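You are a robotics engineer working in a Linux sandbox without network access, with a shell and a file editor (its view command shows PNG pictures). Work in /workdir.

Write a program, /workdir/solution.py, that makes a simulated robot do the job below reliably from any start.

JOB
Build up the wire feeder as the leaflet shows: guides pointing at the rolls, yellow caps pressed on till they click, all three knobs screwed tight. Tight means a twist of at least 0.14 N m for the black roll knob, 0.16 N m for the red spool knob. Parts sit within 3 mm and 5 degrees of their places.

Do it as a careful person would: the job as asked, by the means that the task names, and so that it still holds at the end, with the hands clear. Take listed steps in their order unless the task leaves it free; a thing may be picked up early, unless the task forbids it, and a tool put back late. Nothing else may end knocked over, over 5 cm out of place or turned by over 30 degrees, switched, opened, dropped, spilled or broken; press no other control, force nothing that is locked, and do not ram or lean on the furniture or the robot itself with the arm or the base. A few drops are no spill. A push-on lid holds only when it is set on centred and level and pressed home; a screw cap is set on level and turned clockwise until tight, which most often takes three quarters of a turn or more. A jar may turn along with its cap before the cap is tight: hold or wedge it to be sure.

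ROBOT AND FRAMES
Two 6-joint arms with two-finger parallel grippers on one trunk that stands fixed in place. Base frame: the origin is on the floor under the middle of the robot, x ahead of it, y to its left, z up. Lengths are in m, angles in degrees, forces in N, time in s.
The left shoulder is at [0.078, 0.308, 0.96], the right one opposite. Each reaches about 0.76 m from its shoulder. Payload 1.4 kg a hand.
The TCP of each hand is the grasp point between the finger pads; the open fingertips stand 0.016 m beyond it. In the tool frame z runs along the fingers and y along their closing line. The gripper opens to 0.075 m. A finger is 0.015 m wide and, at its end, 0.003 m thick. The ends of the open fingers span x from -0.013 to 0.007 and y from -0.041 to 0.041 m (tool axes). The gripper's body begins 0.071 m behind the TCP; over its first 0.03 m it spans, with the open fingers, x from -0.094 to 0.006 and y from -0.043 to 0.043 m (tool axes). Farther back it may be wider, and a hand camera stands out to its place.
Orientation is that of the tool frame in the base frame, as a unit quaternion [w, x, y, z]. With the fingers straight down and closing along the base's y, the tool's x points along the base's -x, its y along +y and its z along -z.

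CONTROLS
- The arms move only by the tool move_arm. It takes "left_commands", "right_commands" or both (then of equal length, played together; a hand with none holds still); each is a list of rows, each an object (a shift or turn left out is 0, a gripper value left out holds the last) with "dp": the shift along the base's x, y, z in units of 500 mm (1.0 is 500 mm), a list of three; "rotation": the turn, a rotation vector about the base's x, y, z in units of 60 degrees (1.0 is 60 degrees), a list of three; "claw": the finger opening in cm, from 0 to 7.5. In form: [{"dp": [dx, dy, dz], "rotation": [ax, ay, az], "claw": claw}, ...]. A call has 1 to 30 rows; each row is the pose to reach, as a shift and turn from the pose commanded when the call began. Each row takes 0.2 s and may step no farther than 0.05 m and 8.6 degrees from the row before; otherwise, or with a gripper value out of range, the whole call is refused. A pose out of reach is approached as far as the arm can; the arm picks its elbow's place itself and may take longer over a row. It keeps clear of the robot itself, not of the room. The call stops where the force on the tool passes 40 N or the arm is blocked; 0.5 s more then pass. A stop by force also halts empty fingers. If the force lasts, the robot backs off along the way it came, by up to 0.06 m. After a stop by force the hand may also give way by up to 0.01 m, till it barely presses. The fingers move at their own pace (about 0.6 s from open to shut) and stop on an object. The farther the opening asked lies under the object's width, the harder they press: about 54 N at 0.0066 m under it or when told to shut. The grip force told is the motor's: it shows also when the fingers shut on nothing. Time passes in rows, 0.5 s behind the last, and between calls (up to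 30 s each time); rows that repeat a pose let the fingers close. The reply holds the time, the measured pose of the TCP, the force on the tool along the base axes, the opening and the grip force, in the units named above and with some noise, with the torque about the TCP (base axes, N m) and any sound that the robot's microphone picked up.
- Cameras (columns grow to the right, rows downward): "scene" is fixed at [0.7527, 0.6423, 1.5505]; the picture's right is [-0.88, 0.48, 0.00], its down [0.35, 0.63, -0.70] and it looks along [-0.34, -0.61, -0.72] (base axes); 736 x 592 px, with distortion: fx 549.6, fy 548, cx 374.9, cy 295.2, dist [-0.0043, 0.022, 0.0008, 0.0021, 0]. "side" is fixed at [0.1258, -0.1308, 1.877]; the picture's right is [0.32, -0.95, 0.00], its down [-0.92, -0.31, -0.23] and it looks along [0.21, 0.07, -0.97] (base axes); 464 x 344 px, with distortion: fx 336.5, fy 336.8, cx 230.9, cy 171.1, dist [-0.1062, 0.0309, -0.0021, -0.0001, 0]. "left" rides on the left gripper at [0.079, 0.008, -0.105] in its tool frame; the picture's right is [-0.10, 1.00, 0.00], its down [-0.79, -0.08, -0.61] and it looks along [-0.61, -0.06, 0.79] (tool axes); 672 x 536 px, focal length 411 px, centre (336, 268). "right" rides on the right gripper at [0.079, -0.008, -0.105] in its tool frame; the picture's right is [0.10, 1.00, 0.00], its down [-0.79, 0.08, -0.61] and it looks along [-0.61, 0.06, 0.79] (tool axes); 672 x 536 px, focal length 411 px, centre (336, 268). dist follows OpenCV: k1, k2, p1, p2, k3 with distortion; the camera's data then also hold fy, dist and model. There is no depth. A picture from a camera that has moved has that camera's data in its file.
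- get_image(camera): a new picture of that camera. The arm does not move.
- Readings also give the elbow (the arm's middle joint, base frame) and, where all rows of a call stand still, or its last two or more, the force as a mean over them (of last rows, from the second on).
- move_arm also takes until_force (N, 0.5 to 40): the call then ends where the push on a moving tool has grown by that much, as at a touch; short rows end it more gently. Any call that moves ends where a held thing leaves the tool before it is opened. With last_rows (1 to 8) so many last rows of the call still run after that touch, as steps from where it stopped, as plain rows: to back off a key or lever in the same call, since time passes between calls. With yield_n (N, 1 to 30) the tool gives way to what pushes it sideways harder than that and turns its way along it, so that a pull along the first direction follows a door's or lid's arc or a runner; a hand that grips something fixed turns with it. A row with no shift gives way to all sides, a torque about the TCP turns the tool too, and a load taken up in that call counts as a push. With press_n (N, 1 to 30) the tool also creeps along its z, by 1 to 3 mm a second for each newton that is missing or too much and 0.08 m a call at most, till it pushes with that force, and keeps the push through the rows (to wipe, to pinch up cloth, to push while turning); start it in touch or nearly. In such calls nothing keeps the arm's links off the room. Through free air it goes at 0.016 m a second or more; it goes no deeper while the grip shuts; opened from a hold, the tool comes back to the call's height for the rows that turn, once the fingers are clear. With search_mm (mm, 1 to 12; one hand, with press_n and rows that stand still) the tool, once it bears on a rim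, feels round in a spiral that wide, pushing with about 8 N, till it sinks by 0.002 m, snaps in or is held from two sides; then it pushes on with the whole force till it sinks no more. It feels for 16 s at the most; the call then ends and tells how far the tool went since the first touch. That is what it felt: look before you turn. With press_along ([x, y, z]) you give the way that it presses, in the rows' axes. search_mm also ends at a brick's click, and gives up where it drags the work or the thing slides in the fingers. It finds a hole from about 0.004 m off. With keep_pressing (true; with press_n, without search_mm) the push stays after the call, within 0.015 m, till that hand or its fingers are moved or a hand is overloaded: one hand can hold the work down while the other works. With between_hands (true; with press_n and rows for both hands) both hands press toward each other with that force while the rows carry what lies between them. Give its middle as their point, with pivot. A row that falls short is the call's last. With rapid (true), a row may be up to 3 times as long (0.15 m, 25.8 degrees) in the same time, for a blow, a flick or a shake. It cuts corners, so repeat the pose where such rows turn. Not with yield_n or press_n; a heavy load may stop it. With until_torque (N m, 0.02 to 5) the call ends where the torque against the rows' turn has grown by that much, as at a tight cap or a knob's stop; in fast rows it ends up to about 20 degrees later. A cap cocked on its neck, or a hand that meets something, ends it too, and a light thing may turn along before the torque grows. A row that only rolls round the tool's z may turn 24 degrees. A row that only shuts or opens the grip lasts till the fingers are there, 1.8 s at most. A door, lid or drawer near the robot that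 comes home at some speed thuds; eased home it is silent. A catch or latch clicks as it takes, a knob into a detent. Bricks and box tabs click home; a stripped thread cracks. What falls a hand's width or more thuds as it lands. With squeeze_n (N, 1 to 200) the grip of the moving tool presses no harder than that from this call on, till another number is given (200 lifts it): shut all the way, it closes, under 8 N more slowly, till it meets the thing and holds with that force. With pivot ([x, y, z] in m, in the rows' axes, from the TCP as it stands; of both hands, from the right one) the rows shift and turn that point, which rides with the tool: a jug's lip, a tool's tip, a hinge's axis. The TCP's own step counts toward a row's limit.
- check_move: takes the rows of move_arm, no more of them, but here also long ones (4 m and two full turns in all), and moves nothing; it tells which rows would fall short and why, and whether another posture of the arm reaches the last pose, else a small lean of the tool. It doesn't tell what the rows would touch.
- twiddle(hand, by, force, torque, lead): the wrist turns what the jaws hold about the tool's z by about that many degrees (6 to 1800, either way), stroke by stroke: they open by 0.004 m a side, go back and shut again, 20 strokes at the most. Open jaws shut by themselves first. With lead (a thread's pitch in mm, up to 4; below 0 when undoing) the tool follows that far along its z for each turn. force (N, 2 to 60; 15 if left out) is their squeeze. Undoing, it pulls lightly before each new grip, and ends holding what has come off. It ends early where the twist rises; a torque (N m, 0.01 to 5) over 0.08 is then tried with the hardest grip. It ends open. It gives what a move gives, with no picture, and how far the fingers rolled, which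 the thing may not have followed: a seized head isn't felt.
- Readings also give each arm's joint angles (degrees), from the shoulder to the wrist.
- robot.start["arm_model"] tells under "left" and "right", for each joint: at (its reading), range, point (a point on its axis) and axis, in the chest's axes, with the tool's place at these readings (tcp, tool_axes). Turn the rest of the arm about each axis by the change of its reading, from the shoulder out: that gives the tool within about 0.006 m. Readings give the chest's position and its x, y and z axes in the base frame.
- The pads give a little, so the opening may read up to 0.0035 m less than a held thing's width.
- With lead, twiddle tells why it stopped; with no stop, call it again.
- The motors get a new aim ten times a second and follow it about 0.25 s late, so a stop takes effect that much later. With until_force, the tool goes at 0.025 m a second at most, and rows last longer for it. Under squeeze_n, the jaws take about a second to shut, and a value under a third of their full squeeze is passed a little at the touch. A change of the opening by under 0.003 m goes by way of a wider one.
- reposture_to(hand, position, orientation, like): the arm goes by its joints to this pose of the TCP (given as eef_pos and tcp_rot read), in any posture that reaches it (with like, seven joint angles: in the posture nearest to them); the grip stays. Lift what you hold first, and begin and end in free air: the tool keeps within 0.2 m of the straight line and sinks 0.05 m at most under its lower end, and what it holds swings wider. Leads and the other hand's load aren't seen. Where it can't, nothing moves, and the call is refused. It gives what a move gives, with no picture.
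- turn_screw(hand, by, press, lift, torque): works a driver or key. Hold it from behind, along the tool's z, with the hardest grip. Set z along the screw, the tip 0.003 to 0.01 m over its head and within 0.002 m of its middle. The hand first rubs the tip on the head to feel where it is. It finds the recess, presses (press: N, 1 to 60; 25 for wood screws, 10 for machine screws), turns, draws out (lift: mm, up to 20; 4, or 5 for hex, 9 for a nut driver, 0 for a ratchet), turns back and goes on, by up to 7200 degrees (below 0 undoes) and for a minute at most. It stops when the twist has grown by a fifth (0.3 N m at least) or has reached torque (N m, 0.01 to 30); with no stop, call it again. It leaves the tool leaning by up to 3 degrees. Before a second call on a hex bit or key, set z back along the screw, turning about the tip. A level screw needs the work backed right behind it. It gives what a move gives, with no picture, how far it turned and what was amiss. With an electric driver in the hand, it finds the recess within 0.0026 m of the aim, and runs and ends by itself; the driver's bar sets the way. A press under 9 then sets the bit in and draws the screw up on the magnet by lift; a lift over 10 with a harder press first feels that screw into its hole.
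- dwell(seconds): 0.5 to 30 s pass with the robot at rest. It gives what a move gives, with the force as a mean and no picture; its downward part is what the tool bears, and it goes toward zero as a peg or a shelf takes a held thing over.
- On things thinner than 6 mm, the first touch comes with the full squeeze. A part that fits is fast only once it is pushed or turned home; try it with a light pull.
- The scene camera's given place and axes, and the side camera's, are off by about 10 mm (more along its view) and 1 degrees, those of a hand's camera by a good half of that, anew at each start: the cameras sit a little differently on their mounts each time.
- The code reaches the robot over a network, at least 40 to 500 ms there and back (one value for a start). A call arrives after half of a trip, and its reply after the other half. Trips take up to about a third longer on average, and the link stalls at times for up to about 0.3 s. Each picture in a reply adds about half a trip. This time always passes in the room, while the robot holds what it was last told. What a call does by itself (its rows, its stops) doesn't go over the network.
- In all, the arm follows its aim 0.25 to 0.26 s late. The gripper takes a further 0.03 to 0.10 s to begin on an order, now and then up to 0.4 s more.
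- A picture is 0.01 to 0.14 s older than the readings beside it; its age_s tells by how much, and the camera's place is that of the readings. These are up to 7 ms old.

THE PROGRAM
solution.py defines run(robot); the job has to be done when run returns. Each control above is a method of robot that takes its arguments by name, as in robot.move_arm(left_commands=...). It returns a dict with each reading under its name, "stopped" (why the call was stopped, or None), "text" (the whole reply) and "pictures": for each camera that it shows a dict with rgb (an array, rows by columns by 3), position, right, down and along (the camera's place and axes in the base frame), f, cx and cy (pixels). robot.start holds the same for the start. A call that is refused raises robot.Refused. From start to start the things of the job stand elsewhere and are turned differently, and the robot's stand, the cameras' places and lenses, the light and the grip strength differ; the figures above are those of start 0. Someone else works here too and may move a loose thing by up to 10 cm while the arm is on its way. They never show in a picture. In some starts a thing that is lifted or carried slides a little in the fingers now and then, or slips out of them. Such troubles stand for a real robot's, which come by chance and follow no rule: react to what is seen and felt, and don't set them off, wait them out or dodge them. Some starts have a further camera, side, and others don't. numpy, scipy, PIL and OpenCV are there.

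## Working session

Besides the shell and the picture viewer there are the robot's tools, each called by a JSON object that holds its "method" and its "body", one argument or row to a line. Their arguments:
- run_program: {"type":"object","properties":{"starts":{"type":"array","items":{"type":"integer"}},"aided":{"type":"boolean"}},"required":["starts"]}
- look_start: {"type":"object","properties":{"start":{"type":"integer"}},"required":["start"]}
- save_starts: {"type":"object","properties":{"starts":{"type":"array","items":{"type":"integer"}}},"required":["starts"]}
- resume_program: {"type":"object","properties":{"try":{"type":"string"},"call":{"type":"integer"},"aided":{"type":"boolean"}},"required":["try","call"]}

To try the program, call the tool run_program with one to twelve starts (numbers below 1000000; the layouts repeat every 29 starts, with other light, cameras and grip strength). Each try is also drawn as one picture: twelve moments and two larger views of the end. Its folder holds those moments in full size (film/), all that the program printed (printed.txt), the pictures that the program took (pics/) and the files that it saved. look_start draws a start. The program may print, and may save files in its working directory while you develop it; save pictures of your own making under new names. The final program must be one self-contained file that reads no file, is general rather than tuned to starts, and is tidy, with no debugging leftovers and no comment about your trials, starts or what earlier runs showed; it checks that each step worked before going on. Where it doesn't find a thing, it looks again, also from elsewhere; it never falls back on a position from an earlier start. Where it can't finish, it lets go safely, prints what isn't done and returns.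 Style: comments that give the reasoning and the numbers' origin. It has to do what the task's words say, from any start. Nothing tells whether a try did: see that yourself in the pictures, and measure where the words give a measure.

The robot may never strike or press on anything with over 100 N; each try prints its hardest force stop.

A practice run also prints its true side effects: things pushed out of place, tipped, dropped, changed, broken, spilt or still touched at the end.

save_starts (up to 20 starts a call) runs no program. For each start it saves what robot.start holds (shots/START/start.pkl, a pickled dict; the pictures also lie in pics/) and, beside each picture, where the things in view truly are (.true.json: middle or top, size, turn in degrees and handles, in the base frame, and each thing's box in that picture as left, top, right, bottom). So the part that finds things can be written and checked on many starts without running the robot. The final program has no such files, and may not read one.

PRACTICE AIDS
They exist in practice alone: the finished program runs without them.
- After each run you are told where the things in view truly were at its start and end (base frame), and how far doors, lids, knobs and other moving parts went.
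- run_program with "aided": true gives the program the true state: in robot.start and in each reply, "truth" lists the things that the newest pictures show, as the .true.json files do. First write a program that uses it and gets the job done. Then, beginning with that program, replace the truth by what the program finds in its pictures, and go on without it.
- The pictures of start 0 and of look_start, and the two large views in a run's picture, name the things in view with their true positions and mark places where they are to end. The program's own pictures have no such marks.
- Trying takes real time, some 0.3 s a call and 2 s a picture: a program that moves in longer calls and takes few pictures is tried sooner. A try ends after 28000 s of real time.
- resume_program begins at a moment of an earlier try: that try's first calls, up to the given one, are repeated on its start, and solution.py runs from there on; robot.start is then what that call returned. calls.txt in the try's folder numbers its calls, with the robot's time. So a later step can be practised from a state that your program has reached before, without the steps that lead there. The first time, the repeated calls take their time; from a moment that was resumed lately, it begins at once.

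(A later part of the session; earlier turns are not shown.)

```bash
cd /workdir; cat src/p7_job.py; cat dev/harness.py dev/build.py dev/rl.py dev/mont.py dev/plantest.py dev/truth.py
```

```text
# -------------------------------------------------------------------------- job

class Job:
    def __init__(self, robot):
        self.robot, self.calibration = robot, Calibration()
        self.arms = [Arm(robot, side, self.calibration) for side in SIDES]
        self.bench = Bench(self.calibration)
        self.random = np.random.default_rng(0)

    # ---- moving

    def travel(self, arm, goal, claw=None):
        """Takes the arm to a posture by a clear way, with the other arm out of it."""
        if goal is not arm.parked:
            for other in self.arms:
                if other is not arm:
                    self.park(other)
        path = np.array(self.bench.route(arm, goal, max(arm.opening, claw or 0)))
        # Rows of 7 degrees or 45 mm with an empty hand, of 5 degrees or 30 mm with a part.
        places = np.array([fk(arm.side, q)[:3, 3] for q in path])
        rows = np.maximum(np.abs(np.diff(path, axis=0)).max(1) / (7 * DEG), norm(np.diff(places, axis=0)) / 0.045)
        rows = np.r_[0, np.cumsum(rows * (1.45 if arm.load else 1) + 1e-6)]
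        at = eased(rows[-1]) * rows[-1]
        if not arm.follow(np.array([np.interp(at, rows, joint) for joint in path.T]).T, claw, dwell=2):
            raise Setback("the arm was stopped on its way")

    def park(self, arm):
        if np.abs(arm.q - arm.parked).max() > 5 * DEG:
            self.travel(arm, arm.parked)

    def settle(self, arm, T, tolerance):
        for _ in range(3):
            miss = untwist(inv(T) @ arm.tool)
            trace("settle", miss * U)
            if norm(miss[:3]) < tolerance and norm(miss[3:]) < 3 * DEG:
                return
            if norm(miss[:3]) < 7 * MM and norm(miss[3:]) < 3 * DEG:
                arm.nudge(T)
            else:
                arm.go(T)

    # ---- looking

    def sweep(self, arm):
        """Postures, high and close to the shoulder, from which the camera covers all that the arm can reach."""
        near, far = (0, 5, -10, 0, 0), (15, -5, -32, 0, 0)
        return [np.r_[swing * arm.outwards, rest] * DEG
                for swing, rest in ((35, near), (-35, near), (-50, far), (-20, far), (10, far), (40, far))]

    def find_feeder(self):
        """Finds the plate and the leaflet roughly, from the fixed cameras or else from the hands'."""
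        def pictures():
            for camera in sorted(set(self.robot.start["pictures"]) - set(SIDES)):
                yield Picture(self.robot.get_image(camera=camera)["pictures"][camera])
            for arm in self.arms:
                for q in self.sweep(arm):
                    self.travel(arm, q)
                    yield arm.look()

        found = False
        for pic in pictures():
            fit = find_plate(pic, 0.78)     # a workbench's usual height, plus the plate
            if fit is None or fit.score < 0.6:
                continue
            T, found = pic.T @ fit.view, True
            self.calibration.x[:4] = *T[:3, 3], yaw_of(T)
            self.calibration.unpack()
            pic.T = self.bench.plate @ inv(fit.view)
            leaflet = find_leaflet(pic, self.bench.plate)
            trace("plate", fit.score, T[:3, 3], "leaflet", leaflet.score, leaflet.count)
            if leaflet.score > 0.8 and leaflet.count > 80:
                self.bench.leaflet = inv(fit.view) @ leaflet.view
                break
        return found

    def calibrate(self, arm):
        """Looks at the plate from six postures that differ as much as the arm allows."""
        plate = self.bench.plate
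        target, postures = apply(plate, (0.02, 0, 0)), []
        for distances in ((0.26, 0.34), (0.42, 0.5)):
            if len(postures) < 12:
                postures += [q for q, T in arm.viewpoints(target, distances)
                             if T[2, 3] > target[2] + 0.11 and apply(inv(plate), T[:3, 3])[1] < 0]
        chosen = [arm.q]
        for _ in range(min(6, len(postures))):
            chosen.append(max(postures, key=lambda q: norm((np.array(chosen) - q) * (1, 1, 1, 1, 1, 0.6)).min()))
        views = []
        for q in sorted(chosen[1:], key=lambda q: q[5]):
            self.travel(arm, q)
            pic = arm.look()
            if arm.sight_plate(pic):
                views.append((pic, inv(self.bench.plate) @ pic.T))
        for pic, camera in views:
            pic.T = self.bench.plate @ camera
            self.take_stock(pic)
        trace("calibrated", arm.side, len(views), self.calibration.x[:4] * U[:4])
        return len(views) >= 3

    def take_stock(self, pic, lost=None):
        """Brings the list of loose parts up to date. A `lost` kind is also sought tipped over and on the plate."""
        bench, eye = self.bench, pic.T[:3, 3]
        plate, *others = [(shape, inv(pic.T) @ T) for shape, T in bench.fixed()]
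        hand = pic.in_front[:1]

        def over_plate(place):
            return (np.abs(apply(inv(bench.plate), place)[:2]) < (0.17, 0.08)).all()

        def on_table(place):
            return min(norm((place - base)[:2]) for base in BASE.values()) < 0.85 and not over_plate(place)

        pic.in_front = hand + others + [plate]
        seen = spot_parts(pic, KINDS, bench.table, on_table)
        if lost:
            seen += spot_parts(pic, [lost], bench.table, on_table, tipped=True)
        hidden = pic.silhouette(pic.in_front)

        def gone(part):
            outline = pic.silhouette([(part.kind.shape, inv(pic.T) @ part.T)]) > hidden
            return outline.sum() > 150 and (pic.colours[outline] == TABLE).mean() > 0.9

        bench.loose = [part for part in bench.loose if not gone(part)]
        for part in sorted((part for part in seen if part.score > 0.5), key=lambda part: part.score):
            # Two parts can't share a place: the nearer, or else the clearer, view of it counts.
            same = [old for old in bench.loose if norm(old.middle - part.middle) < max(old.kind.radius, part.kind.radius) + 5 * MM]
            if all(part.range < max(old.range + 0.03, 0.25) for old in same):
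                bench.loose = [old for old in bench.loose if old not in same] + [part]
                bench.table_top.append(part.T[:3, 3])
                trace("seen", part)
        return [part for part in seen if part in bench.loose]

    def survey(self, arm, lost=None):
        for q in self.sweep(arm):
            self.travel(arm, q, OPEN)
            self.take_stock(arm.look(), lost)

    def check_load(self, arm):
        """Measures how the part sits in the hand and, where the plate shows, where the hand is."""
        pic, kind = arm.look(), arm.load
        guess = inv(arm.mount) @ arm.held
        fit = match_part(pic, kind, [guess], 2 * MM, spread(1.5, 1.5, 0.7, 2))
        if fit.score < 0.6:
            # It may have slid or swivelled between the pads.
            swivels = [shift(z=9 * MM) @ pose(ry(a * DEG)) @ shift(z=-9 * MM) for a in range(-30, 31, 6)]
            wider = match_part(pic, kind, [inv(arm.mount) @ S @ arm.held for S in swivels], 10 * MM, spread(5, 5, 4, 4))
            fit = max(fit, wider, key=lambda fit: fit.score)
        trace("held", fit.score, untwist(inv(guess) @ fit.view) * U)
        if fit.score < 0.45:
            raise Setback("the part is not seen in the hand")
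        arm.held = arm.mount @ fit.view
        pic.in_front.append((kind.shape, fit.view))
        self.align(arm, pic)

    def align(self, arm, pic):
        """Corrects the hand's pose by the plate as this picture shows it."""
        pic.in_front += [(shape, inv(pic.T) @ T) for shape, T in self.bench.fixed()[1:]]
        fit = Fit(pic, PLATE, inv(pic.T) @ self.bench.plate, spread(1.5, 1.5, 0.2, 0.2), (5, 3, 1.5, 0.8))
        trace("align", fit.score, fit.count, (self.bench.plate @ inv(fit.view) @ inv(arm.mount) - arm.tool)[:3, 3] / MM)
        if fit.score > 0.6 and fit.count > 60:
            arm.correction = self.bench.plate @ inv(pic.T @ fit.view) @ arm.correction
            pic.T = self.bench.plate @ inv(fit.view)

    # ---- handling

    def widest_opening(self, T, width, but=None):
        """The opening that leaves the fingers most room on both of their sides."""
        gaps = [gap for gap in np.arange(8, 2, -1) * MM if width + 2 * gap <= OPEN + MM]
        return width + 2 * max(gaps, key=lambda gap: min(gap, self.bench.hand_room(T, width + 2 * gap, but) + MM))

    def pick(self, arm, part, hold):
        """Takes a part off the table. False if a look from close by shows that it lies otherwise."""
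        kind, T = part.kind, part.T @ hold.T
        opening = self.widest_opening(T, hold.width, part)
        rise = apply(part.T, kind.shape.corners)[:, 2].max() + 10 * MM - apply(T, (0, 0, 16 * MM))[2]
        self.travel(arm, arm.towards(shift(z=rise) @ T), opening)
        again = [new for new in self.take_stock(arm.look(), None if upright(part.T) else kind)
                 if new.kind is kind and norm(new.middle - part.middle) < 15 * MM]
        if not again:
            self.bench.loose = [other for other in self.bench.loose if other is not part]
            return False
        turn = yaw_of(inv(part.T) @ again[0].T)
        place = again[0].T @ spin(wrap(turn, kind.period * DEG) - turn)
        trace("pick", untwist(inv(part.T) @ place) * U)
        if norm(rotvec(part.T[:3, :3].T @ place[:3, :3])) > 15 * DEG:
            return False
        T = place @ hold.T
        self.settle(arm, arm.tool_at(arm.towards(shift(z=arm.tool[2, 3] - T[2, 3]) @ T)), 2.5 * MM)
        arm.go(T)
        self.settle(arm, T, 2.5 * MM)
        arm.grip(0, squeeze_n=200)
        trace("shut", arm.opening / MM, hold.width / MM, untwist(inv(T) @ arm.tool) * U)
        # The pads give, so the opening reads up to 3.5 mm under the part's width.
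        if not -4.5 * MM < arm.opening - hold.width < 2 * MM:
            raise Setback("the fingers did not close on the part")
        # The jaws centre the part and square it to themselves.
        x, _, z, _, swivel, _ = untwist(inv(arm.tool) @ T)
        arm.load, arm.held, arm.width = kind, twist([x, 0, z, 0, swivel, 0]) @ inv(hold.T), arm.opening
        self.bench.loose.remove(again[0])
        arm.go(shift(z=15 * MM) @ arm.tool, dwell=0)
        self.check_grip(arm)
        return True

    @staticmethod
    def check_grip(arm):
        if arm.opening < arm.width - 4 * MM:
            raise Setback("the part has left the fingers")

    def let_go(self, arm):
        """Opens the fingers and draws them up clear of the part."""
        rise = arm.load.height if arm.load else 0.02
        arm.send([arm.joints])
        arm.grip(self.widest_opening(arm.tool, min(arm.opening + MM, 65 * MM)))
        arm.load = None
        arm.go(shift(z=rise + 5 * MM) @ arm.tool, dwell=2)

    def set_down(self, arm, goal):
        self.travel(arm, arm.towards(shift(z=15 * MM) @ goal @ inv(arm.held)))
        self.check_grip(arm)
        arm.go(shift(z=-3 * MM) @ goal @ inv(arm.held), 3 * MM)
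        kind = arm.load
        self.let_go(arm)
        self.bench.loose.append(Sighting(0.5, kind, goal, 1.0))
        self.take_stock(arm.look(), None if tilt_of(goal) < 2 * DEG else kind)

    def line_up(self, arm, seat, goal):
        """Brings the part over its seat and pecks till it drops into the mouth."""
        mouth = shift(z=(seat.mouth - seat.foot) * MM) @ goal
        over = shift(z=(seat.top - seat.foot + 10) * MM) @ goal
        self.travel(arm, arm.towards(over @ inv(arm.held)))
        for _ in range(3):
            self.check_grip(arm)
            self.check_load(arm)
            miss = untwist(inv(over) @ arm.part)
            trace("over", arm, mouth)
            if norm(miss[:2]) < 3 * MM and norm(miss[3:5]) < 1.2 * DEG:
                break
            arm.go(over @ inv(arm.held), dwell=2)
        if seat.top > seat.mouth:
            arm.go(shift(z=5 * MM) @ mouth @ inv(arm.held), 3 * MM)
        for n in range(24):
            if seat.any_turn < 90:
                mouth = pose(rz(yaw_of(arm.part)), mouth[:3, 3])
            # The fits leave 0.4 mm of play. After each miss the aim strays a little more.
            stray = self.random.normal(0, min(n, 10) * 0.1 * MM, 2)
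            arm.peck(shift(*stray) @ mouth)
            self.check_grip(arm)
            trace("peck", arm, mouth, stray / MM)
            miss = (inv(mouth) @ arm.part)[:3, 3]
            if miss[2] < -2 * MM and norm(miss[:2]) < 3 * MM:
                return
            if n % 3 == 2:
                self.check_load(arm)
        raise Setback("the part does not find its seat")

    def slide_home(self, arm, seat, goal):
        """Lowers a part that is in its mouth, and works it down where it sticks."""
        for n in range(10):
            self.check_grip(arm)
            height = arm.part[2, 3] - goal[2, 3]
            trace("slide", arm, goal)
            if height < 1.3 * MM:
                return
            if n % 2:
                arm.press(3, (1.2 + 0.15 * n) * DEG, (2 + 0.5 * n) * DEG)
            else:
                heading = yaw_of(arm.part if seat.any_turn < 90 or n else goal)
                arm.go(pose(rz(heading), goal[:3, 3] - (0, 0, 2 * MM)) @ inv(arm.held), 3 * MM, until_force=14)
        raise Setback("the part sticks on its way down")

    def press_cap(self, arm, goal):
        for force in (8, 14, 18, 22):
            arm.sounds.clear()
            arm.press(force)
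            trace("cap", arm, goal, force, arm.sounds)
            if any("snap" in sound or "click" in sound for sound in arm.sounds):
                return
        raise Setback("the cap does not click")

    def turning_plan(self, place, kind):
        """The arm and the run of holds, in clockwise order, that turn a knob farthest in one stroke."""
        best = -np.inf, None, None
        for arm, pitch in itertools.product(self.arms, range(10, 46, 5)):
            ring_of_holds = [hold_at(arm.bearing(place[:3, 3]) / DEG + turn, pitch, *kind.holds[0][1:]) for turn in range(91, -92, -7)]
            fine = [arm.solve(place @ hold.T, 12 * MM) is not None and self.bench.effort(arm, place @ hold.T, hold.width) < 4 for hold in ring_of_holds]
            for ok, group in itertools.groupby(zip(fine, ring_of_holds), lambda pair: pair[0]):
                run = [hold for _, hold in group]
                if ok:
                    best = max(best, (len(run) - pitch / 4, arm, run), key=lambda plan: plan[0])
        return best[1:]

    def screw(self, arm, seat, goal):
        kind = seat.kind
        axis = shift(*arm.part[:3, 3])
        arm.press(5)
        trace("pressed", arm, goal)
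        path = [arm.solve(axis @ pose(rz(-a * DEG), (0, 0, -2 * MM)) @ inv(axis) @ arm.tool, 6 * MM) for a in range(5, 61, 5)]
        path = list(itertools.takewhile(lambda q: q is not None, path))
        if path:
            arm.follow(path)
        trace("first turn", arm, goal, len(path))
        place = shift(*goal[:2, 3], arm.part[2, 3])
        self.let_go(arm)
        self.bench.fitted.append(seat._replace(foot=seat.mouth))
        self.bench.fitted.pop()
        arm, run = self.turning_plan(place, kind)
        trace("turning", arm.side, len(run), run[0].pitch)
        opening = run[0].width + 12 * MM
        self.bench.fitted.append(seat._replace(foot=seat.mouth))
        self.travel(arm, arm.towards(shift(z=25 * MM) @ place @ run[0].T), opening)
        self.bench.fitted.pop()
        arm.go(place @ run[0].T)
        for stroke in range(30):
            path = [arm.towards(place @ hold.T) for hold in run]
            if stroke:
                arm.follow(path[::-1], dwell=1)
            self.settle(arm, place @ run[0].T, 2.5 * MM)
            arm.grip(0, squeeze_n=20)
            arm.load, arm.held = kind, inv(arm.tool) @ place
            trace("stroke", arm, goal, stroke, arm.opening / MM)
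            free = arm.follow(path[1:], until_torque=0.2)
            trace("turned", arm, goal, free)
            if not free:
                break
            place[2, 3] = TRUEZ(kind, goal) - 0.782 + self.bench.plate[2, 3]
            arm.grip(opening)
        arm.grip(0, squeeze_n=200)
        T = arm.tool
        for a in (2, 4, 6, 8, 10, 12, 15) + ((18, 21, 24, 28, 32, 36, 40) if seat.xy != STUDS[0] else ()):
            arm.follow([arm.towards(place @ spin(-a * DEG) @ inv(place) @ T)], dwell=1)
            trace("tighten", arm, goal, a, arm.sounds[-1])

    def fit(self, seat):
        """Gets one part onto its seat, however many moves that takes."""
        failed = []
        for _ in range(5):
            for arm in self.arms:
                arm.correction = np.eye(4)
            move = self.bench.plan(self.workers, seat, lambda arm, hold: sum(
                arm is other and norm(untwist(inv(hold.T) @ T)[3:]) < 20 * DEG for other, T in failed))
            if move is None:
                trace("no plan", seat.kind.name)
                return False
            arm = move.arm
            trace("move", seat.kind.name, arm.side, move.cost, move.hold.pitch, move.hold.width / MM, move.home, move.goal[:3, 3] / MM)
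            try:
                if not self.pick(arm, move.part, move.hold):
                    continue
                if not move.home:
                    self.set_down(arm, move.goal)
                    continue
                self.line_up(arm, seat, move.goal)
                if seat.kind in (KNOB, STAR_KNOB):
                    self.screw(arm, seat, move.goal)
                    arm = next(arm for arm in self.arms if arm.load)
                elif seat.kind is CAP:
                    self.press_cap(arm, move.goal)
                else:
                    self.slide_home(arm, seat, move.goal)
                self.let_go(arm)
                trace("done", seat, arm.look())
                self.bench.fitted.append(seat)
                return True
            except Setback as setback:
                print(f"{seat.kind.name}: {setback}")
                arm.look()
                return False
        return False

    def work(self):
        for arm in self.arms:
            arm.find_mount(Picture(self.robot.start["pictures"][arm.side]))
            arm.rest()
            self.park(arm)
        if not self.find_feeder():
            return
        self.workers = []
        for arm in self.arms:
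            if self.calibrate(arm):
                self.workers.append(arm)
                self.survey(arm)
        trace("stock", self.bench)
        for seat in SEATS:
            if not self.fit(seat) and any(arm.load for arm in self.arms):
                return
        for arm in self.arms:
            self.park(arm)


def run(robot):
    Job(robot).work()
import pickle as _pickle, time as _time, traceback as _tb, sys as _sys
LOG=[];G={};U=np.array([1e3]*3+[1/DEG]*3)
np.set_printoptions(precision=1,suppress=True,linewidth=220)
def note(tag,**kw): LOG.append(dict(kind='note',tag=tag,**kw))
class Logged:
    def __init__(s,r):
        s._r=r;s.start=r.start;s.Refused=r.Refused;s.n=s.pics=s.t=0;s.truth=r.start.get('truth');s._log('start',{},r.start)
    def _log(s,name,kw,o):
        d={k:v for k,v in o.items() if k!='pictures'};d['pictures']={c:{k:v for k,v in p.items() if k!='rgb'} for c,p in (o.get('pictures') or {}).items()}
        if not d['pictures']: d.pop('truth',None)
        LOG.append(dict(kind=name,kw=kw,o=d,n=s.n));s.t=o.get('t',s.t);s.pics+=name=='get_image'
        if o.get('stopped') or o.get('heard') or 'out of reach' in o.get('text',''): trace('!!',name,(o.get('stopped') or '')[:110],o.get('heard'),'OOR'*('out of reach' in o['text']))
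    def __getattr__(s,name):
        def f(**kw):
            s.n+=1
            try: o=getattr(s._r,name)(**kw)
            except s.Refused as e: LOG.append(dict(kind=name,kw=kw,refused=str(e),n=s.n));trace('!! refused',name,str(e)[:150]);raise
            s._log(name,kw,o);s.truth=o.get('truth') or s.truth;return o
        return f
def _true(kind,p):
    ts=[t for t in G['r'].truth or [] if t['name']==kind.name]
    return min(ts,key=lambda t:norm(np.array(t['centre'])-p)) if ts else None
def TRUEZ(kind,T): return _true(kind,T[:3,3])['foot_top_z'][0]
def _f(x):
    if isinstance(x,(float,np.floating)):return f'{x:.2f}'
    if isinstance(x,np.ndarray):return '['+' '.join(f'{v:.1f}' for v in x.ravel())+']'
    return str(x)
def trace(tag,*a):
    a=list(a);r=G.get('r')
    if tag=='seen': p=a[0];note('seen',part=p.kind.name,P=p.T,score=p.score);return
    if tag=='stock': a=[f"\n    {p.kind.name} {_f(p.T[:3,3]*1e3)} s{p.score:.2f} d{p.range:.2f} tilt{tilt_of(p.T)/DEG:.0f}" for p in sorted(a[0].loose,key=lambda p:p.kind.name)];a=[len(a)]+a
    if tag=='done': t=_true(a[0].kind,G['job'].bench.seated(a[0])[:3,3]);a=[a[0].kind.name,t and (t['centre'],t['yaw'],t['tilt'])]
    if a and isinstance(a[0],Arm):
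        arm,T=a[:2];P=arm.part;Rb=rz(-arm.bearing(T[:3,3]));tl=Rb@P[:3,2];e=np.r_[Rb@(P[:3,3]-T[:3,3]),tl[:2],wrap(yaw_of(P)-yaw_of(T))]*U;t=_true(arm.load,P[:3,3]);o=arm.reply
        note('where',what=tag,part=arm.load.name,e=e,t=t,P=P,H=arm.held,rest=a[2:],T=T)
        a=[e,'F',np.array(o[arm.side+'_wrist_force']),'tz',o[arm.side+'_torque'][2],'lead',(arm.command-arm.q)/DEG,t and f"true z{(t['foot_top_z'][0]-.782)*1e3:.0f} y{t['yaw']:.0f} t{t['tilt']}"]+a[2:]
    print(f'{r.t:.0f}s c{r.n} p{r.pics-1}' if r else '',tag,*map(_f,a),file=G['out'],flush=True)
_send=Arm.send
def _s(self,commands,claw=None,**o):
    r=_send(self,commands,claw,**o);note('sent',side=self.side,q=self.q,cmd=self.command,tool=self.tool);return r
Arm.send=_s
_look=Arm.look
def _l(self,*a,**k):
    p=_look(self,*a,**k);b=G['job'].bench
    note('look',side=self.side,q=self.q,cmd=self.command,T=p.T,mount=self.mount,opening=self.opening,plate=self.calibration.plate,load=self.load and self.load.name,held=self.held,leaflet=b.leaflet,fitted=len(b.fitted));return p
Arm.look=_l
_init=Job.__init__
def _i(self,robot): G['job']=self;_init(self,robot)
Job.__init__=_i
_run=run
class _Tee:
    def write(s,x): _sys.__dict__['_so'].write(x);G['out'].write(x)
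    def flush(s):pass
def run(robot):
    G['out']=open('out.txt','w');_sys._so=_sys.stdout;_sys.stdout=_Tee();t=_time.time();r=G['r']=Logged(robot)
    try:_run(r)
    except Exception:print(_tb.format_exc()[-700:])
    finally:
        _pickle.dump(LOG,open('log.pkl','wb'));print('fitted',len(G['job'].bench.fitted),'real',round(_time.time()-t),'cpu',round(_time.process_time()));_sys.stdout=_sys._so;G['out'].close()
import glob,sys,re
src=''.join(open(f).read() for f in sorted(glob.glob('/workdir/src/p*.py')))
clean=re.sub(r'^ *trace\(.*\n','',src,flags=re.M)
open('/workdir/dev/sol.py','w').write(clean)
if sys.argv[1:]==['final']: open('/workdir/solution.py','w').write(clean)
elif len(sys.argv)>1: open('/workdir/solution.py','w').write(src+''.join('\n'+open(f).read() for f in sys.argv[1:]))
import pickle,glob,cv2,numpy as np,os
from sol import *
np.set_printoptions(precision=2,suppress=True,linewidth=220)
U=np.array([1e3]*3+[1/DEG]*3)
def rdir(n,start='*'): return glob.glob(f'/workdir/runs/{int(n):03d}_start{start}')[0]
def load(n,start='*'):
    d=rdir(n,start);L=pickle.load(open(d+'/log.pkl','rb'))
    fs=sorted([f for f in glob.glob(d+'/pics/*.png') if not f.split('/')[-1].startswith('000_')],key=lambda f:int(f.split('/')[-1].split('_')[0]))
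    P=[]
    for i,e in enumerate(L):
        if e['kind']=='get_image':
            e['file']=fs[len(P)];P.append(e);e['i']=i
            if L[i+1].get('tag')=='look': e.update({k:v for k,v in L[i+1].items() if k not in('kind','tag')})
            e['notes']=[]
            for x in L[i+2:]:
                if x['kind']!='note':break
                e['notes'].append(x)
    return L,P
def getpic(e):
    d=dict(list(e['o']['pictures'].values())[0]);d['rgb']=cv2.imread(e['file'])[:,:,::-1];p=Picture(d);p.T0=p.T
    if 'T' in e: p.T=e['T'];p.in_front=[(finger_shape(e['opening']),inv(e['mount']))]
    return p
def draw(pic,items,box=None,z=2,gamma=0.75):
    x0,y0,x1,y1=box or (0,0,pic.rgb.shape[1],pic.rgb.shape[0])
    im=cv2.warpAffine((255*(pic.rgb[:,:,::-1]/255.)**gamma).astype(np.uint8),np.array([[z,0,-x0*z],[0,z,-y0*z]],float),(int((x1-x0)*z),int((y1-y0)*z)),flags=cv2.INTER_CUBIC)
    for sh,T in items:
        for p in (edge_points(pic,sh,T)[1]-[x0,y0])*z: cv2.circle(im,tuple(np.round(p).astype(int).tolist()),1 if z>2.5 else 0,(255,0,255),-1)
    return im
def crop(pic,sh,T,size=300,pad=6,items=None,text=None):
    uv=pic.pixels(apply(T,np.vstack([s[2] for s in sh.solids])));c=(uv.max(0)+uv.min(0))/2;r=np.ptp(uv,axis=0).max()/2+pad
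    im=cv2.resize(draw(pic,[(sh,T)] if items is None else items,(c[0]-r,c[1]-r,c[0]+r,c[1]+r),size/(2*r)),(size,size))
    if text: cv2.putText(im,text,(3,14),0,.45,(0,255,255),1)
    return im
import sys,cv2,numpy as np,os
def mont(files,out,cols=3,scale=1.0,rot=False):
    ims=[]
    for f in files:
        im=cv2.imread(f) if isinstance(f,str) else f
        if rot: im=im[::-1,::-1].copy()
        if scale!=1: im=cv2.resize(im,None,fx=scale,fy=scale,interpolation=cv2.INTER_AREA if scale<1 else cv2.INTER_CUBIC)
        if ims: im=cv2.resize(im,ims[0].shape[1::-1])
        if isinstance(f,str): cv2.putText(im,os.path.basename(f)[:-4],(4,16),0,0.5,(0,255,255),1)
        ims.append(im)
    while len(ims)%cols: ims.append(ims[0]*0)
    cv2.imwrite(out,np.vstack([np.hstack(ims[i:i+cols]) for i in range(0,len(ims),cols)]))
if __name__=='__main__':
    mont(sys.argv[5:],sys.argv[1],int(sys.argv[2]),float(sys.argv[3]),sys.argv[4]=='r')
from rl import *; from truth import things
import time,sys
PL=pickle.load(open('PL.pkl','rb'));LF=pickle.load(open('LF.pkl','rb'));K={k.name:k for k in KINDS}
def setup(i):
    st=pickle.load(open(f'../shots/{i}/start.pkl','rb'));job=Job(type('R',(),dict(start=st)));b=job.bench
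    Ts=[PL[i,c] for c in('scene','side') if (i,c) in PL];job.calibration.x[:4]=*np.mean([T[:2,3] for T in Ts],0),.782,yaw_of(Ts[0]);job.calibration.unpack();b.leaflet=LF[i]
    b.loose=[Sighting(1,K[t['name']],pose(rz((t['yaw']+180*('outlet' in t['name']))*DEG),t['centre'][:2]+[.74])@shift(y=.0115*('arm' in t['name'])),.3) for t in things(i) if t['name'] in K];b.table_top=[p.T[:3,3] for p in b.loose]
    return job
if __name__=='__main__':
  for i in map(int,sys.argv[1:]):
    job=setup(i);b=job.bench;o=[];t=time.time()
    for seat in SEATS:
        s=''
        for k in range(4):
            m=b.plan(job.arms,seat,lambda a,h:0)
            if m is None:s+='NONE:'+seat.kind.name;break
            s+=f'{m.arm.side[0]}{m.hold.pitch}';b.loose.remove(m.part)
            if m.home:s+=f'({m.cost:.1f})'*int(m.cost>3);break
            s+='>';b.loose.append(Sighting(1,seat.kind,m.goal,.3))
        b.fitted.append(seat);o.append(s)
    print(i,*o,f'{time.time()-t:.0f}s',flush=True)
import json,glob,numpy as np,pickle
KIND={'white inlet guide':'white','green middle guide':'green','brass outlet guide':'brass','brass pinion':'pinion','grey drive gear':'gear','steel feed roll':'roll','red pressure arm':'arm','blue wire spool':'spool','black roll knob':'knob','yellow pivot cap':'cap','red spool knob':'nut'}
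def things(i):
    out={}
    for f in glob.glob(f'/workdir/shots/{i}/pics/*.true.json'):
        for t in json.load(open(f))['things']: out[t['name'],tuple(t.get('centre',t.get('top',())))]=t
    return list(out.values())
def plate(i):
    D=pickle.load(open('/workdir/dev/plates.pkl','rb'));Ts=[D[i%29,c][1] for c in('scene','side','left','right') if D[i%29,c][0]>.5] or [np.array([[0,0,0,.5],[0,0,0,0]])]
    return np.r_[np.mean([T[:2,3] for T in Ts],0),.78],np.radians(-45 if i%29==10 else -90)
```

View /workdir/start0/pics/000_scene.png

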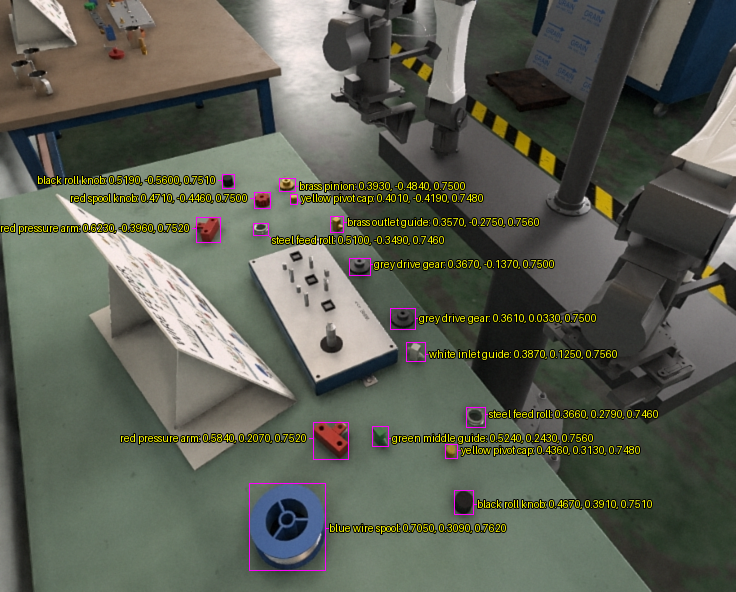

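```bash
cd /workdir/dev; cat o1.txt o2.txt | sort -n; python build.py harness.py
```

```text
0 l5>l25 l35(3.6) r0 r5 r10 r10 r10 l0>r15 r15 l35 l35(4.1) r30>r10 r20 l0>r15 l55>l20 r35 49s
1 l15 l0>r10 r0 r20 r5 r5 r5 r25 r5 l30 r10 l5>r5 r15 l30(3.5) l10 r30 32s
2 NONE:white inlet guide l25 r0 r20 l15 r20 r25 l30(3.3) l20 r20 l30(3.6) l45>r25(4.2) l25 r30(3.1) l60>l15 r45>l30 27s
3 r5 l0>r5 r0 r20 r25 l0>r5 r5 r30(3.3) r0 l0>r5 r0 r30(5.3) r10 l0>r5 l20 r35 42s
4 l25 l40(4.4) r0 r15 r20 r15 r20 l35(4.6) l30 r35(3.2) NONE:red pressure arm NONE:red pressure arm r30(3.5) l40(5.4) l55>l25 r20>l25 32s
5 l25 l5>r10 r5 r30(3.9) r5 l5>r10 r5 r30(3.3) r15 l0>r5 r15 r10 r20 l0>r15 l50>l20 r30 42s
6 l0 l5 r5 r15 l5 r10 l20 r10 l0 r15 l5 l10 l10 r20 l55>l5 r0>l5 38s
7 r25 l0>r10 r0 r0 r5 r15 r5 l0>r5 r15 l0>r5 r15 l40>r10 r10 r25 l25 r30 39s
8 l15 l25 r10 r15 l15 l30(3.7) l15 r10 l20 r10 l25(3.6) r45>r15 l20 r20 l50>l10 r30>l20 33s
9 l10 l25 r0 r20 r5 r20 r5 l25 l15 r15 r10 r5 r15 l30(3.2) l15 r45>l10 33s
10 l0 l5 l10 l30(4.0) l5 l5 l0 NONE:steel feed roll l0 l40>l5 l0 l25(3.4) l0 l20 l5 NONE:red spool knob 23s
11 l5 l10 r35>r0 r0 l5 r30(3.1) l5 r0 l5 r5 l5 r0 l10 r10 l20 r10>l5 36s
12 r15 r25 r0 r25 r5 r30 r5 l35(4.2) r0 l35(3.2) r5 l5>r25 r10 l0>r20 l20 r35 37s
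13 r15 l0>r30 r0 r5 r10 l45>r5 r15 l35(4.4) l25 r30 r15 l35>r35(4.0) r20 l0>r15 l55>l20 r35 39s
14 l20 l35(4.2) r10 r15 r20 r30 l30(3.5) r30(3.5) r20 l30 r20>r30(3.9) l25>l0>l0>l0> l30(3.0) r25 l50>l20 NONE:red spool knob 32s
15 l0>l15 l25 r5 r15 r50>r15 NONE:grey drive gear r10 l25(3.1) l15 r20 r20 l5>l40(5.3) l20 r15 l25(3.0) r40(3.7) 32s
16 l30 l5>r25 r5 r0 r15 r50>r10 r10 l0>r10 r10 l0>r10 r20 r0 r20 l0>r15 l25 r35 42s
17 r10 r20 r5 r5 r45>r5 NONE:grey drive gear r5 l0>r15 r5 l0>r5 r0 l0>l0>l0>l0> r20 r25 l25 r30 43s
18 l20 l5>r5 r0 r25 r5 r5 r5 l0>r5 r10 l0>r5 r10 l0>r5 r15 l0>r10 l20 r25 43s
19 l10 l15 r15 r15 l10 r15 l10 r15 l10 r15 l30(3.6) r40(5.3) l15 r25 l55>l10 r35>l15 32s
20 l25 l35(4.3) r5 r15 r25 l30(3.4) r20 l35(4.1) r20 l35 r25(4.2) NONE:red pressure arm r30(3.0) l40(4.6) l25 r45(4.7) 30s
21 l15 r25 r0 r20 r5 l30 r5 l30(3.4) r5 l30 r5 l5>r25 r10 l0>r5 l30(3.3) r25 39s
22 l5 l20 r10 r20 l10 l20 l10 r10 l15 r10 l20 NONE:red pressure arm l20 r20 NONE:blue wire spool r0>l25 33s
23 r0(4.3) r35(3.6) r0 r15 r15 l45>r10 r20 l30>r10 r15 l0>r15 r0>r25 l0>r40(4.9) r25 r25 l40(4.7) r35(3.5) 39s
24 r15 l5>r10 r0 r5 l45>r10 r45>r10 r10 l15>r5 r20 l0>r10 l0>r20 r30>r15 r20 l0>r15 l55>l30(3.1) r45(5.9) 48s
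25 l0>r20 l0>r20 r5 r0 r5 r10 r10 l25>r10 r10 l35 l0>r20 r30>r5 r15 l0>r15 l55>l15 r30 44s
26 l25 l0>r5 r0 r15 r5 r30 r5 l15>r5 r0 l0>r5 r0 r45>r5 r10 l0>r5 l30(3.6) r45>l20 54s
27 r30(3.4) r20 r10 r15 r15 r10 r15 l15>r10 r15 l0>r20 r30>r20 l40>r15 r25 l20>r20 l60>l30(3.3) NONE:red spool knob 40s
28 l15 l20 r0(3.9) NONE:brass pinion l15 r25 l15 r25 l15 r25 l25 l0>l30(3.9) l25 r35(3.8) l50>l15 r40>l25 28s
```

{"method": "run_program", "body": {
  "starts": [6,9,11,1],
  "aided": true
}}

```text
start 6: the program ran to its end; ended at 251 s after 113 calls; force stops 0; side effects: wf middle is still touched; picture: runs/015_start6/film.png
truly, at the start (base frame, m): white inlet guide middle [0.321, 0.357, 0.756], turned -138.0 degrees; green middle guide middle [0.327, 0.461, 0.756], turned -153.0 degrees; brass outlet guide middle [0.309, -0.055, 0.756], turned 168.0 degrees; brass pinion middle [0.534, -0.101, 0.75], turned -122.0 degrees; grey drive gear middle [0.302, 0.084, 0.75], turned -18.0 degrees; steel feed roll middle [0.584, 0.395, 0.746], turned -76.0 degrees; red pressure arm middle [0.482, 0.371, 0.752], turned -61.0 degrees; grey drive gear middle [0.394, -0.243, 0.75], turned 6.0 degrees; steel feed roll middle [0.307, -0.201, 0.746], turned -177.0 degrees; red pressure arm middle [0.32, 0.009, 0.752], turned 23.0 degrees; blue wire spool middle [0.74, 0.432, 0.762], turned -7.0 degrees; black roll knob middle [0.39, 0.45, 0.751], turned 148.0 degrees; yellow pivot cap middle [0.43, 0.61, 0.748], turned -108.0 degrees; black roll knob middle [0.543, -0.235, 0.751], turned -22.0 degrees; yellow pivot cap middle [0.344, -0.322, 0.748], turned 10.0 degrees; red spool knob middle [0.514, -0.306, 0.75], turned -158.0 degrees
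truly, at the end (base frame, m): white inlet guide middle [0.438, 0.121, 0.798], turned -90.0 degrees; green middle guide middle [0.441, 0.043, 0.805], turned 89.0 degrees; brass outlet guide middle [0.309, -0.055, 0.756], turned 168.0 degrees; brass pinion middle [0.534, -0.101, 0.75], turned -122.0 degrees; grey drive gear middle [0.302, 0.084, 0.75], turned -18.0 degrees; steel feed roll middle [0.584, 0.395, 0.746], turned -76.0 degrees; red pressure arm middle [0.482, 0.371, 0.752], turned -61.0 degrees; grey drive gear middle [0.394, -0.243, 0.75], turned 6.0 degrees; steel feed roll middle [0.307, -0.201, 0.746], turned -177.0 degrees; red pressure arm middle [0.32, 0.009, 0.752], turned 23.0 degrees; blue wire spool middle [0.74, 0.432, 0.762], turned -7.0 degrees; black roll knob middle [0.39, 0.45, 0.751], turned 148.0 degrees; yellow pivot cap middle [0.43, 0.61, 0.748], turned -108.0 degrees; black roll knob middle [0.543, -0.235, 0.751], turned -22.0 degrees; yellow pivot cap middle [0.344, -0.322, 0.748], turned 10.0 degrees; red spool knob middle [0.514, -0.306, 0.75], turned -158.0 degrees
green middle guide: the part does not find its seat
fitted 1 real 388 cpu 31

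start 9: the program ran to its end; ended at 853 s after 340 calls; force stops 0; side effects: wf knob0 is still touched; picture: runs/015_start9/film.png
truly, at the start (base frame, m): white inlet guide middle [0.491, 0.276, 0.756], turned 95.0 degrees; green middle guide middle [0.36, 0.214, 0.756], turned 113.0 degrees; brass outlet guide middle [0.308, -0.153, 0.756], turned 95.0 degrees; brass pinion middle [0.566, -0.457, 0.75], turned -59.0 degrees; grey drive gear middle [0.312, -0.041, 0.75], turned -72.0 degrees; steel feed roll middle [0.442, 0.339, 0.746], turned 142.0 degrees; red pressure arm middle [0.331, 0.11, 0.752], turned -31.0 degrees; grey drive gear middle [0.59, -0.222, 0.75], turned 89.0 degrees; steel feed roll middle [0.397, -0.354, 0.746], turned 83.0 degrees; red pressure arm middle [0.337, -0.278, 0.752], turned -90.0 degrees; blue wire spool middle [0.566, 0.254, 0.762], turned -180.0 degrees; black roll knob middle [0.361, 0.314, 0.751], turned 116.0 degrees; yellow pivot cap middle [0.395, 0.415, 0.748], turned 106.0 degrees; black roll knob middle [0.526, -0.533, 0.751], turned -101.0 degrees; yellow pivot cap middle [0.453, -0.491, 0.748], turned 26.0 degrees; red spool knob middle [0.684, -0.246, 0.75], turned 175.0 degrees
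truly, at the end (base frame, m): white inlet guide middle [0.439, -0.029, 0.798], turned -88.0 degrees; green middle guide middle [0.439, -0.105, 0.798], turned 91.0 degrees; brass outlet guide middle [0.438, -0.181, 0.798], turned -90.0 degrees; brass pinion middle [0.405, -0.105, 0.792], turned 0.0 degrees; grey drive gear middle [0.423, -0.069, 0.792], turned -28.0 degrees; steel feed roll middle [0.423, -0.141, 0.796], turned 66.0 degrees; red pressure arm middle [0.331, 0.11, 0.752], turned -31.0 degrees; grey drive gear middle [0.423, -0.141, 0.792], turned 96.0 degrees; steel feed roll middle [0.423, -0.069, 0.796], turned 84.0 degrees; red pressure arm middle [0.337, -0.278, 0.752], turned -90.0 degrees; blue wire spool middle [0.566, 0.254, 0.762], turned -180.0 degrees; black roll knob middle [0.42, -0.135, 0.824], turned 68.0 degrees; yellow pivot cap middle [0.395, 0.415, 0.748], turned 106.0 degrees; black roll knob middle [0.423, -0.069, 0.813], turned -25.0 degrees; yellow pivot cap middle [0.453, -0.491, 0.748], turned 26.0 degrees; red spool knob middle [0.684, -0.246, 0.75], turned 175.0 degrees
black roll knob: the part does not find its seat
fitted 9 real 1417 cpu 69

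start 11: the program ran to its end; ended at 428 s after 167 calls; force stops 0; side effects: none; picture: runs/015_start11/film.png
truly, at the start (base frame, m): white inlet guide middle [0.335, 0.216, 0.756], turned 38.0 degrees; green middle guide middle [0.475, 0.332, 0.756], turned 84.0 degrees; brass outlet guide middle [0.351, -0.146, 0.756], turned 126.0 degrees; brass pinion middle [0.334, -0.034, 0.75], turned 176.0 degrees; grey drive gear middle [0.292, 0.127, 0.75], turned 51.0 degrees; steel feed roll middle [0.425, 0.312, 0.746], turned -73.0 degrees; red pressure arm middle [0.554, 0.304, 0.752], turned 61.0 degrees; grey drive gear middle [0.595, -0.028, 0.75], turned 129.0 degrees; steel feed roll middle [0.386, -0.327, 0.746], turned 48.0 degrees; red pressure arm middle [0.345, -0.236, 0.752], turned 48.0 degrees; blue wire spool middle [0.586, 0.48, 0.762], turned 125.0 degrees; black roll knob middle [0.361, 0.417, 0.751], turned 28.0 degrees; yellow pivot cap middle [0.412, 0.457, 0.748], turned -173.0 degrees; black roll knob middle [0.462, -0.274, 0.751], turned 57.0 degrees; yellow pivot cap middle [0.313, -0.38, 0.748], turned 175.0 degrees; red spool knob middle [0.552, -0.309, 0.75], turned -164.0 degrees
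truly, at the end (base frame, m): white inlet guide middle [0.438, 0.071, 0.798], turned -91.0 degrees; green middle guide middle [0.438, -0.005, 0.798], turned 89.0 degrees; brass outlet guide middle [0.438, -0.081, 0.798], turned -89.0 degrees; brass pinion middle [0.405, -0.005, 0.792], turned -180.0 degrees; grey drive gear middle [0.423, 0.031, 0.792], turned 28.0 degrees; steel feed roll middle [0.425, 0.312, 0.746], turned -73.0 degrees; red pressure arm middle [0.554, 0.304, 0.752], turned 61.0 degrees; grey drive gear middle [0.316, -0.009, 0.75], turned 83.0 degrees; steel feed roll middle [0.386, -0.327, 0.746], turned 48.0 degrees; red pressure arm middle [0.345, -0.236, 0.752], turned 48.0 degrees; blue wire spool middle [0.586, 0.48, 0.762], turned 125.0 degrees; black roll knob middle [0.361, 0.417, 0.751], turned 28.0 degrees; yellow pivot cap middle [0.412, 0.457, 0.748], turned -173.0 degrees; black roll knob middle [0.462, -0.274, 0.751], turned 57.0 degrees; yellow pivot cap middle [0.313, -0.38, 0.748], turned 175.0 degrees; red spool knob middle [0.552, -0.309, 0.75], turned -164.0 degrees
grey drive gear: the part has left the fingers
fitted 5 real 615 cpu 59

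start 1: the program ran to its end; ended at 2055 s after 739 calls; force stops 0; side effects: none; picture: runs/015_start1/film.png
truly, at the start (base frame, m): white inlet guide middle [0.325, 0.215, 0.756], turned 60.0 degrees; green middle guide middle [0.367, 0.272, 0.756], turned 44.0 degrees; brass outlet guide middle [0.314, -0.27, 0.756], turned 32.0 degrees; brass pinion middle [0.566, -0.518, 0.75], turned -15.0 degrees; grey drive gear middle [0.299, 0.003, 0.75], turned 144.0 degrees; steel feed roll middle [0.382, 0.178, 0.746], turned -23.0 degrees; red pressure arm middle [0.478, 0.193, 0.752], turned 93.0 degrees; grey drive gear middle [0.505, -0.329, 0.75], turned 172.0 degrees; steel feed roll middle [0.385, -0.354, 0.746], turned 122.0 degrees; red pressure arm middle [0.316, -0.373, 0.752], turned 73.0 degrees; blue wire spool middle [0.447, 0.413, 0.762], turned 11.0 degrees; black roll knob middle [0.548, 0.26, 0.751], turned 171.0 degrees; yellow pivot cap middle [0.35, 0.369, 0.748], turned 123.0 degrees; black roll knob middle [0.448, -0.515, 0.751], turned 5.0 degrees; yellow pivot cap middle [0.418, -0.409, 0.748], turned -97.0 degrees; red spool knob middle [0.61, -0.374, 0.75], turned -143.0 degrees
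truly, at the end (base frame, m): white inlet guide middle [0.438, -0.029, 0.798], turned -88.0 degrees; green middle guide middle [0.438, -0.105, 0.798], turned -90.0 degrees; brass outlet guide middle [0.438, -0.181, 0.798], turned -89.0 degrees; brass pinion middle [0.405, -0.105, 0.792], turned 1.0 degrees; grey drive gear middle [0.423, -0.069, 0.792], turned -175.0 degrees; steel feed roll middle [0.423, -0.141, 0.796], turned -55.0 degrees; red pressure arm middle [0.46, -0.141, 0.794], turned -90.0 degrees; grey drive gear middle [0.423, -0.141, 0.792], turned -128.0 degrees; steel feed roll middle [0.423, -0.069, 0.796], turned 137.0 degrees; red pressure arm middle [0.46, -0.069, 0.794], turned -90.0 degrees; blue wire spool middle [0.471, 0.059, 0.807], turned -45.0 degrees; black roll knob middle [0.423, -0.141, 0.813], turned 125.0 degrees; yellow pivot cap middle [0.472, -0.121, 0.816], turned 56.0 degrees; black roll knob middle [0.423, -0.069, 0.813], turned 81.0 degrees; yellow pivot cap middle [0.472, -0.049, 0.816], turned -49.0 degrees; red spool knob middle [0.471, 0.058, 0.84], turned -90.0 degrees
fitted 16 real 3509 cpu 91
```

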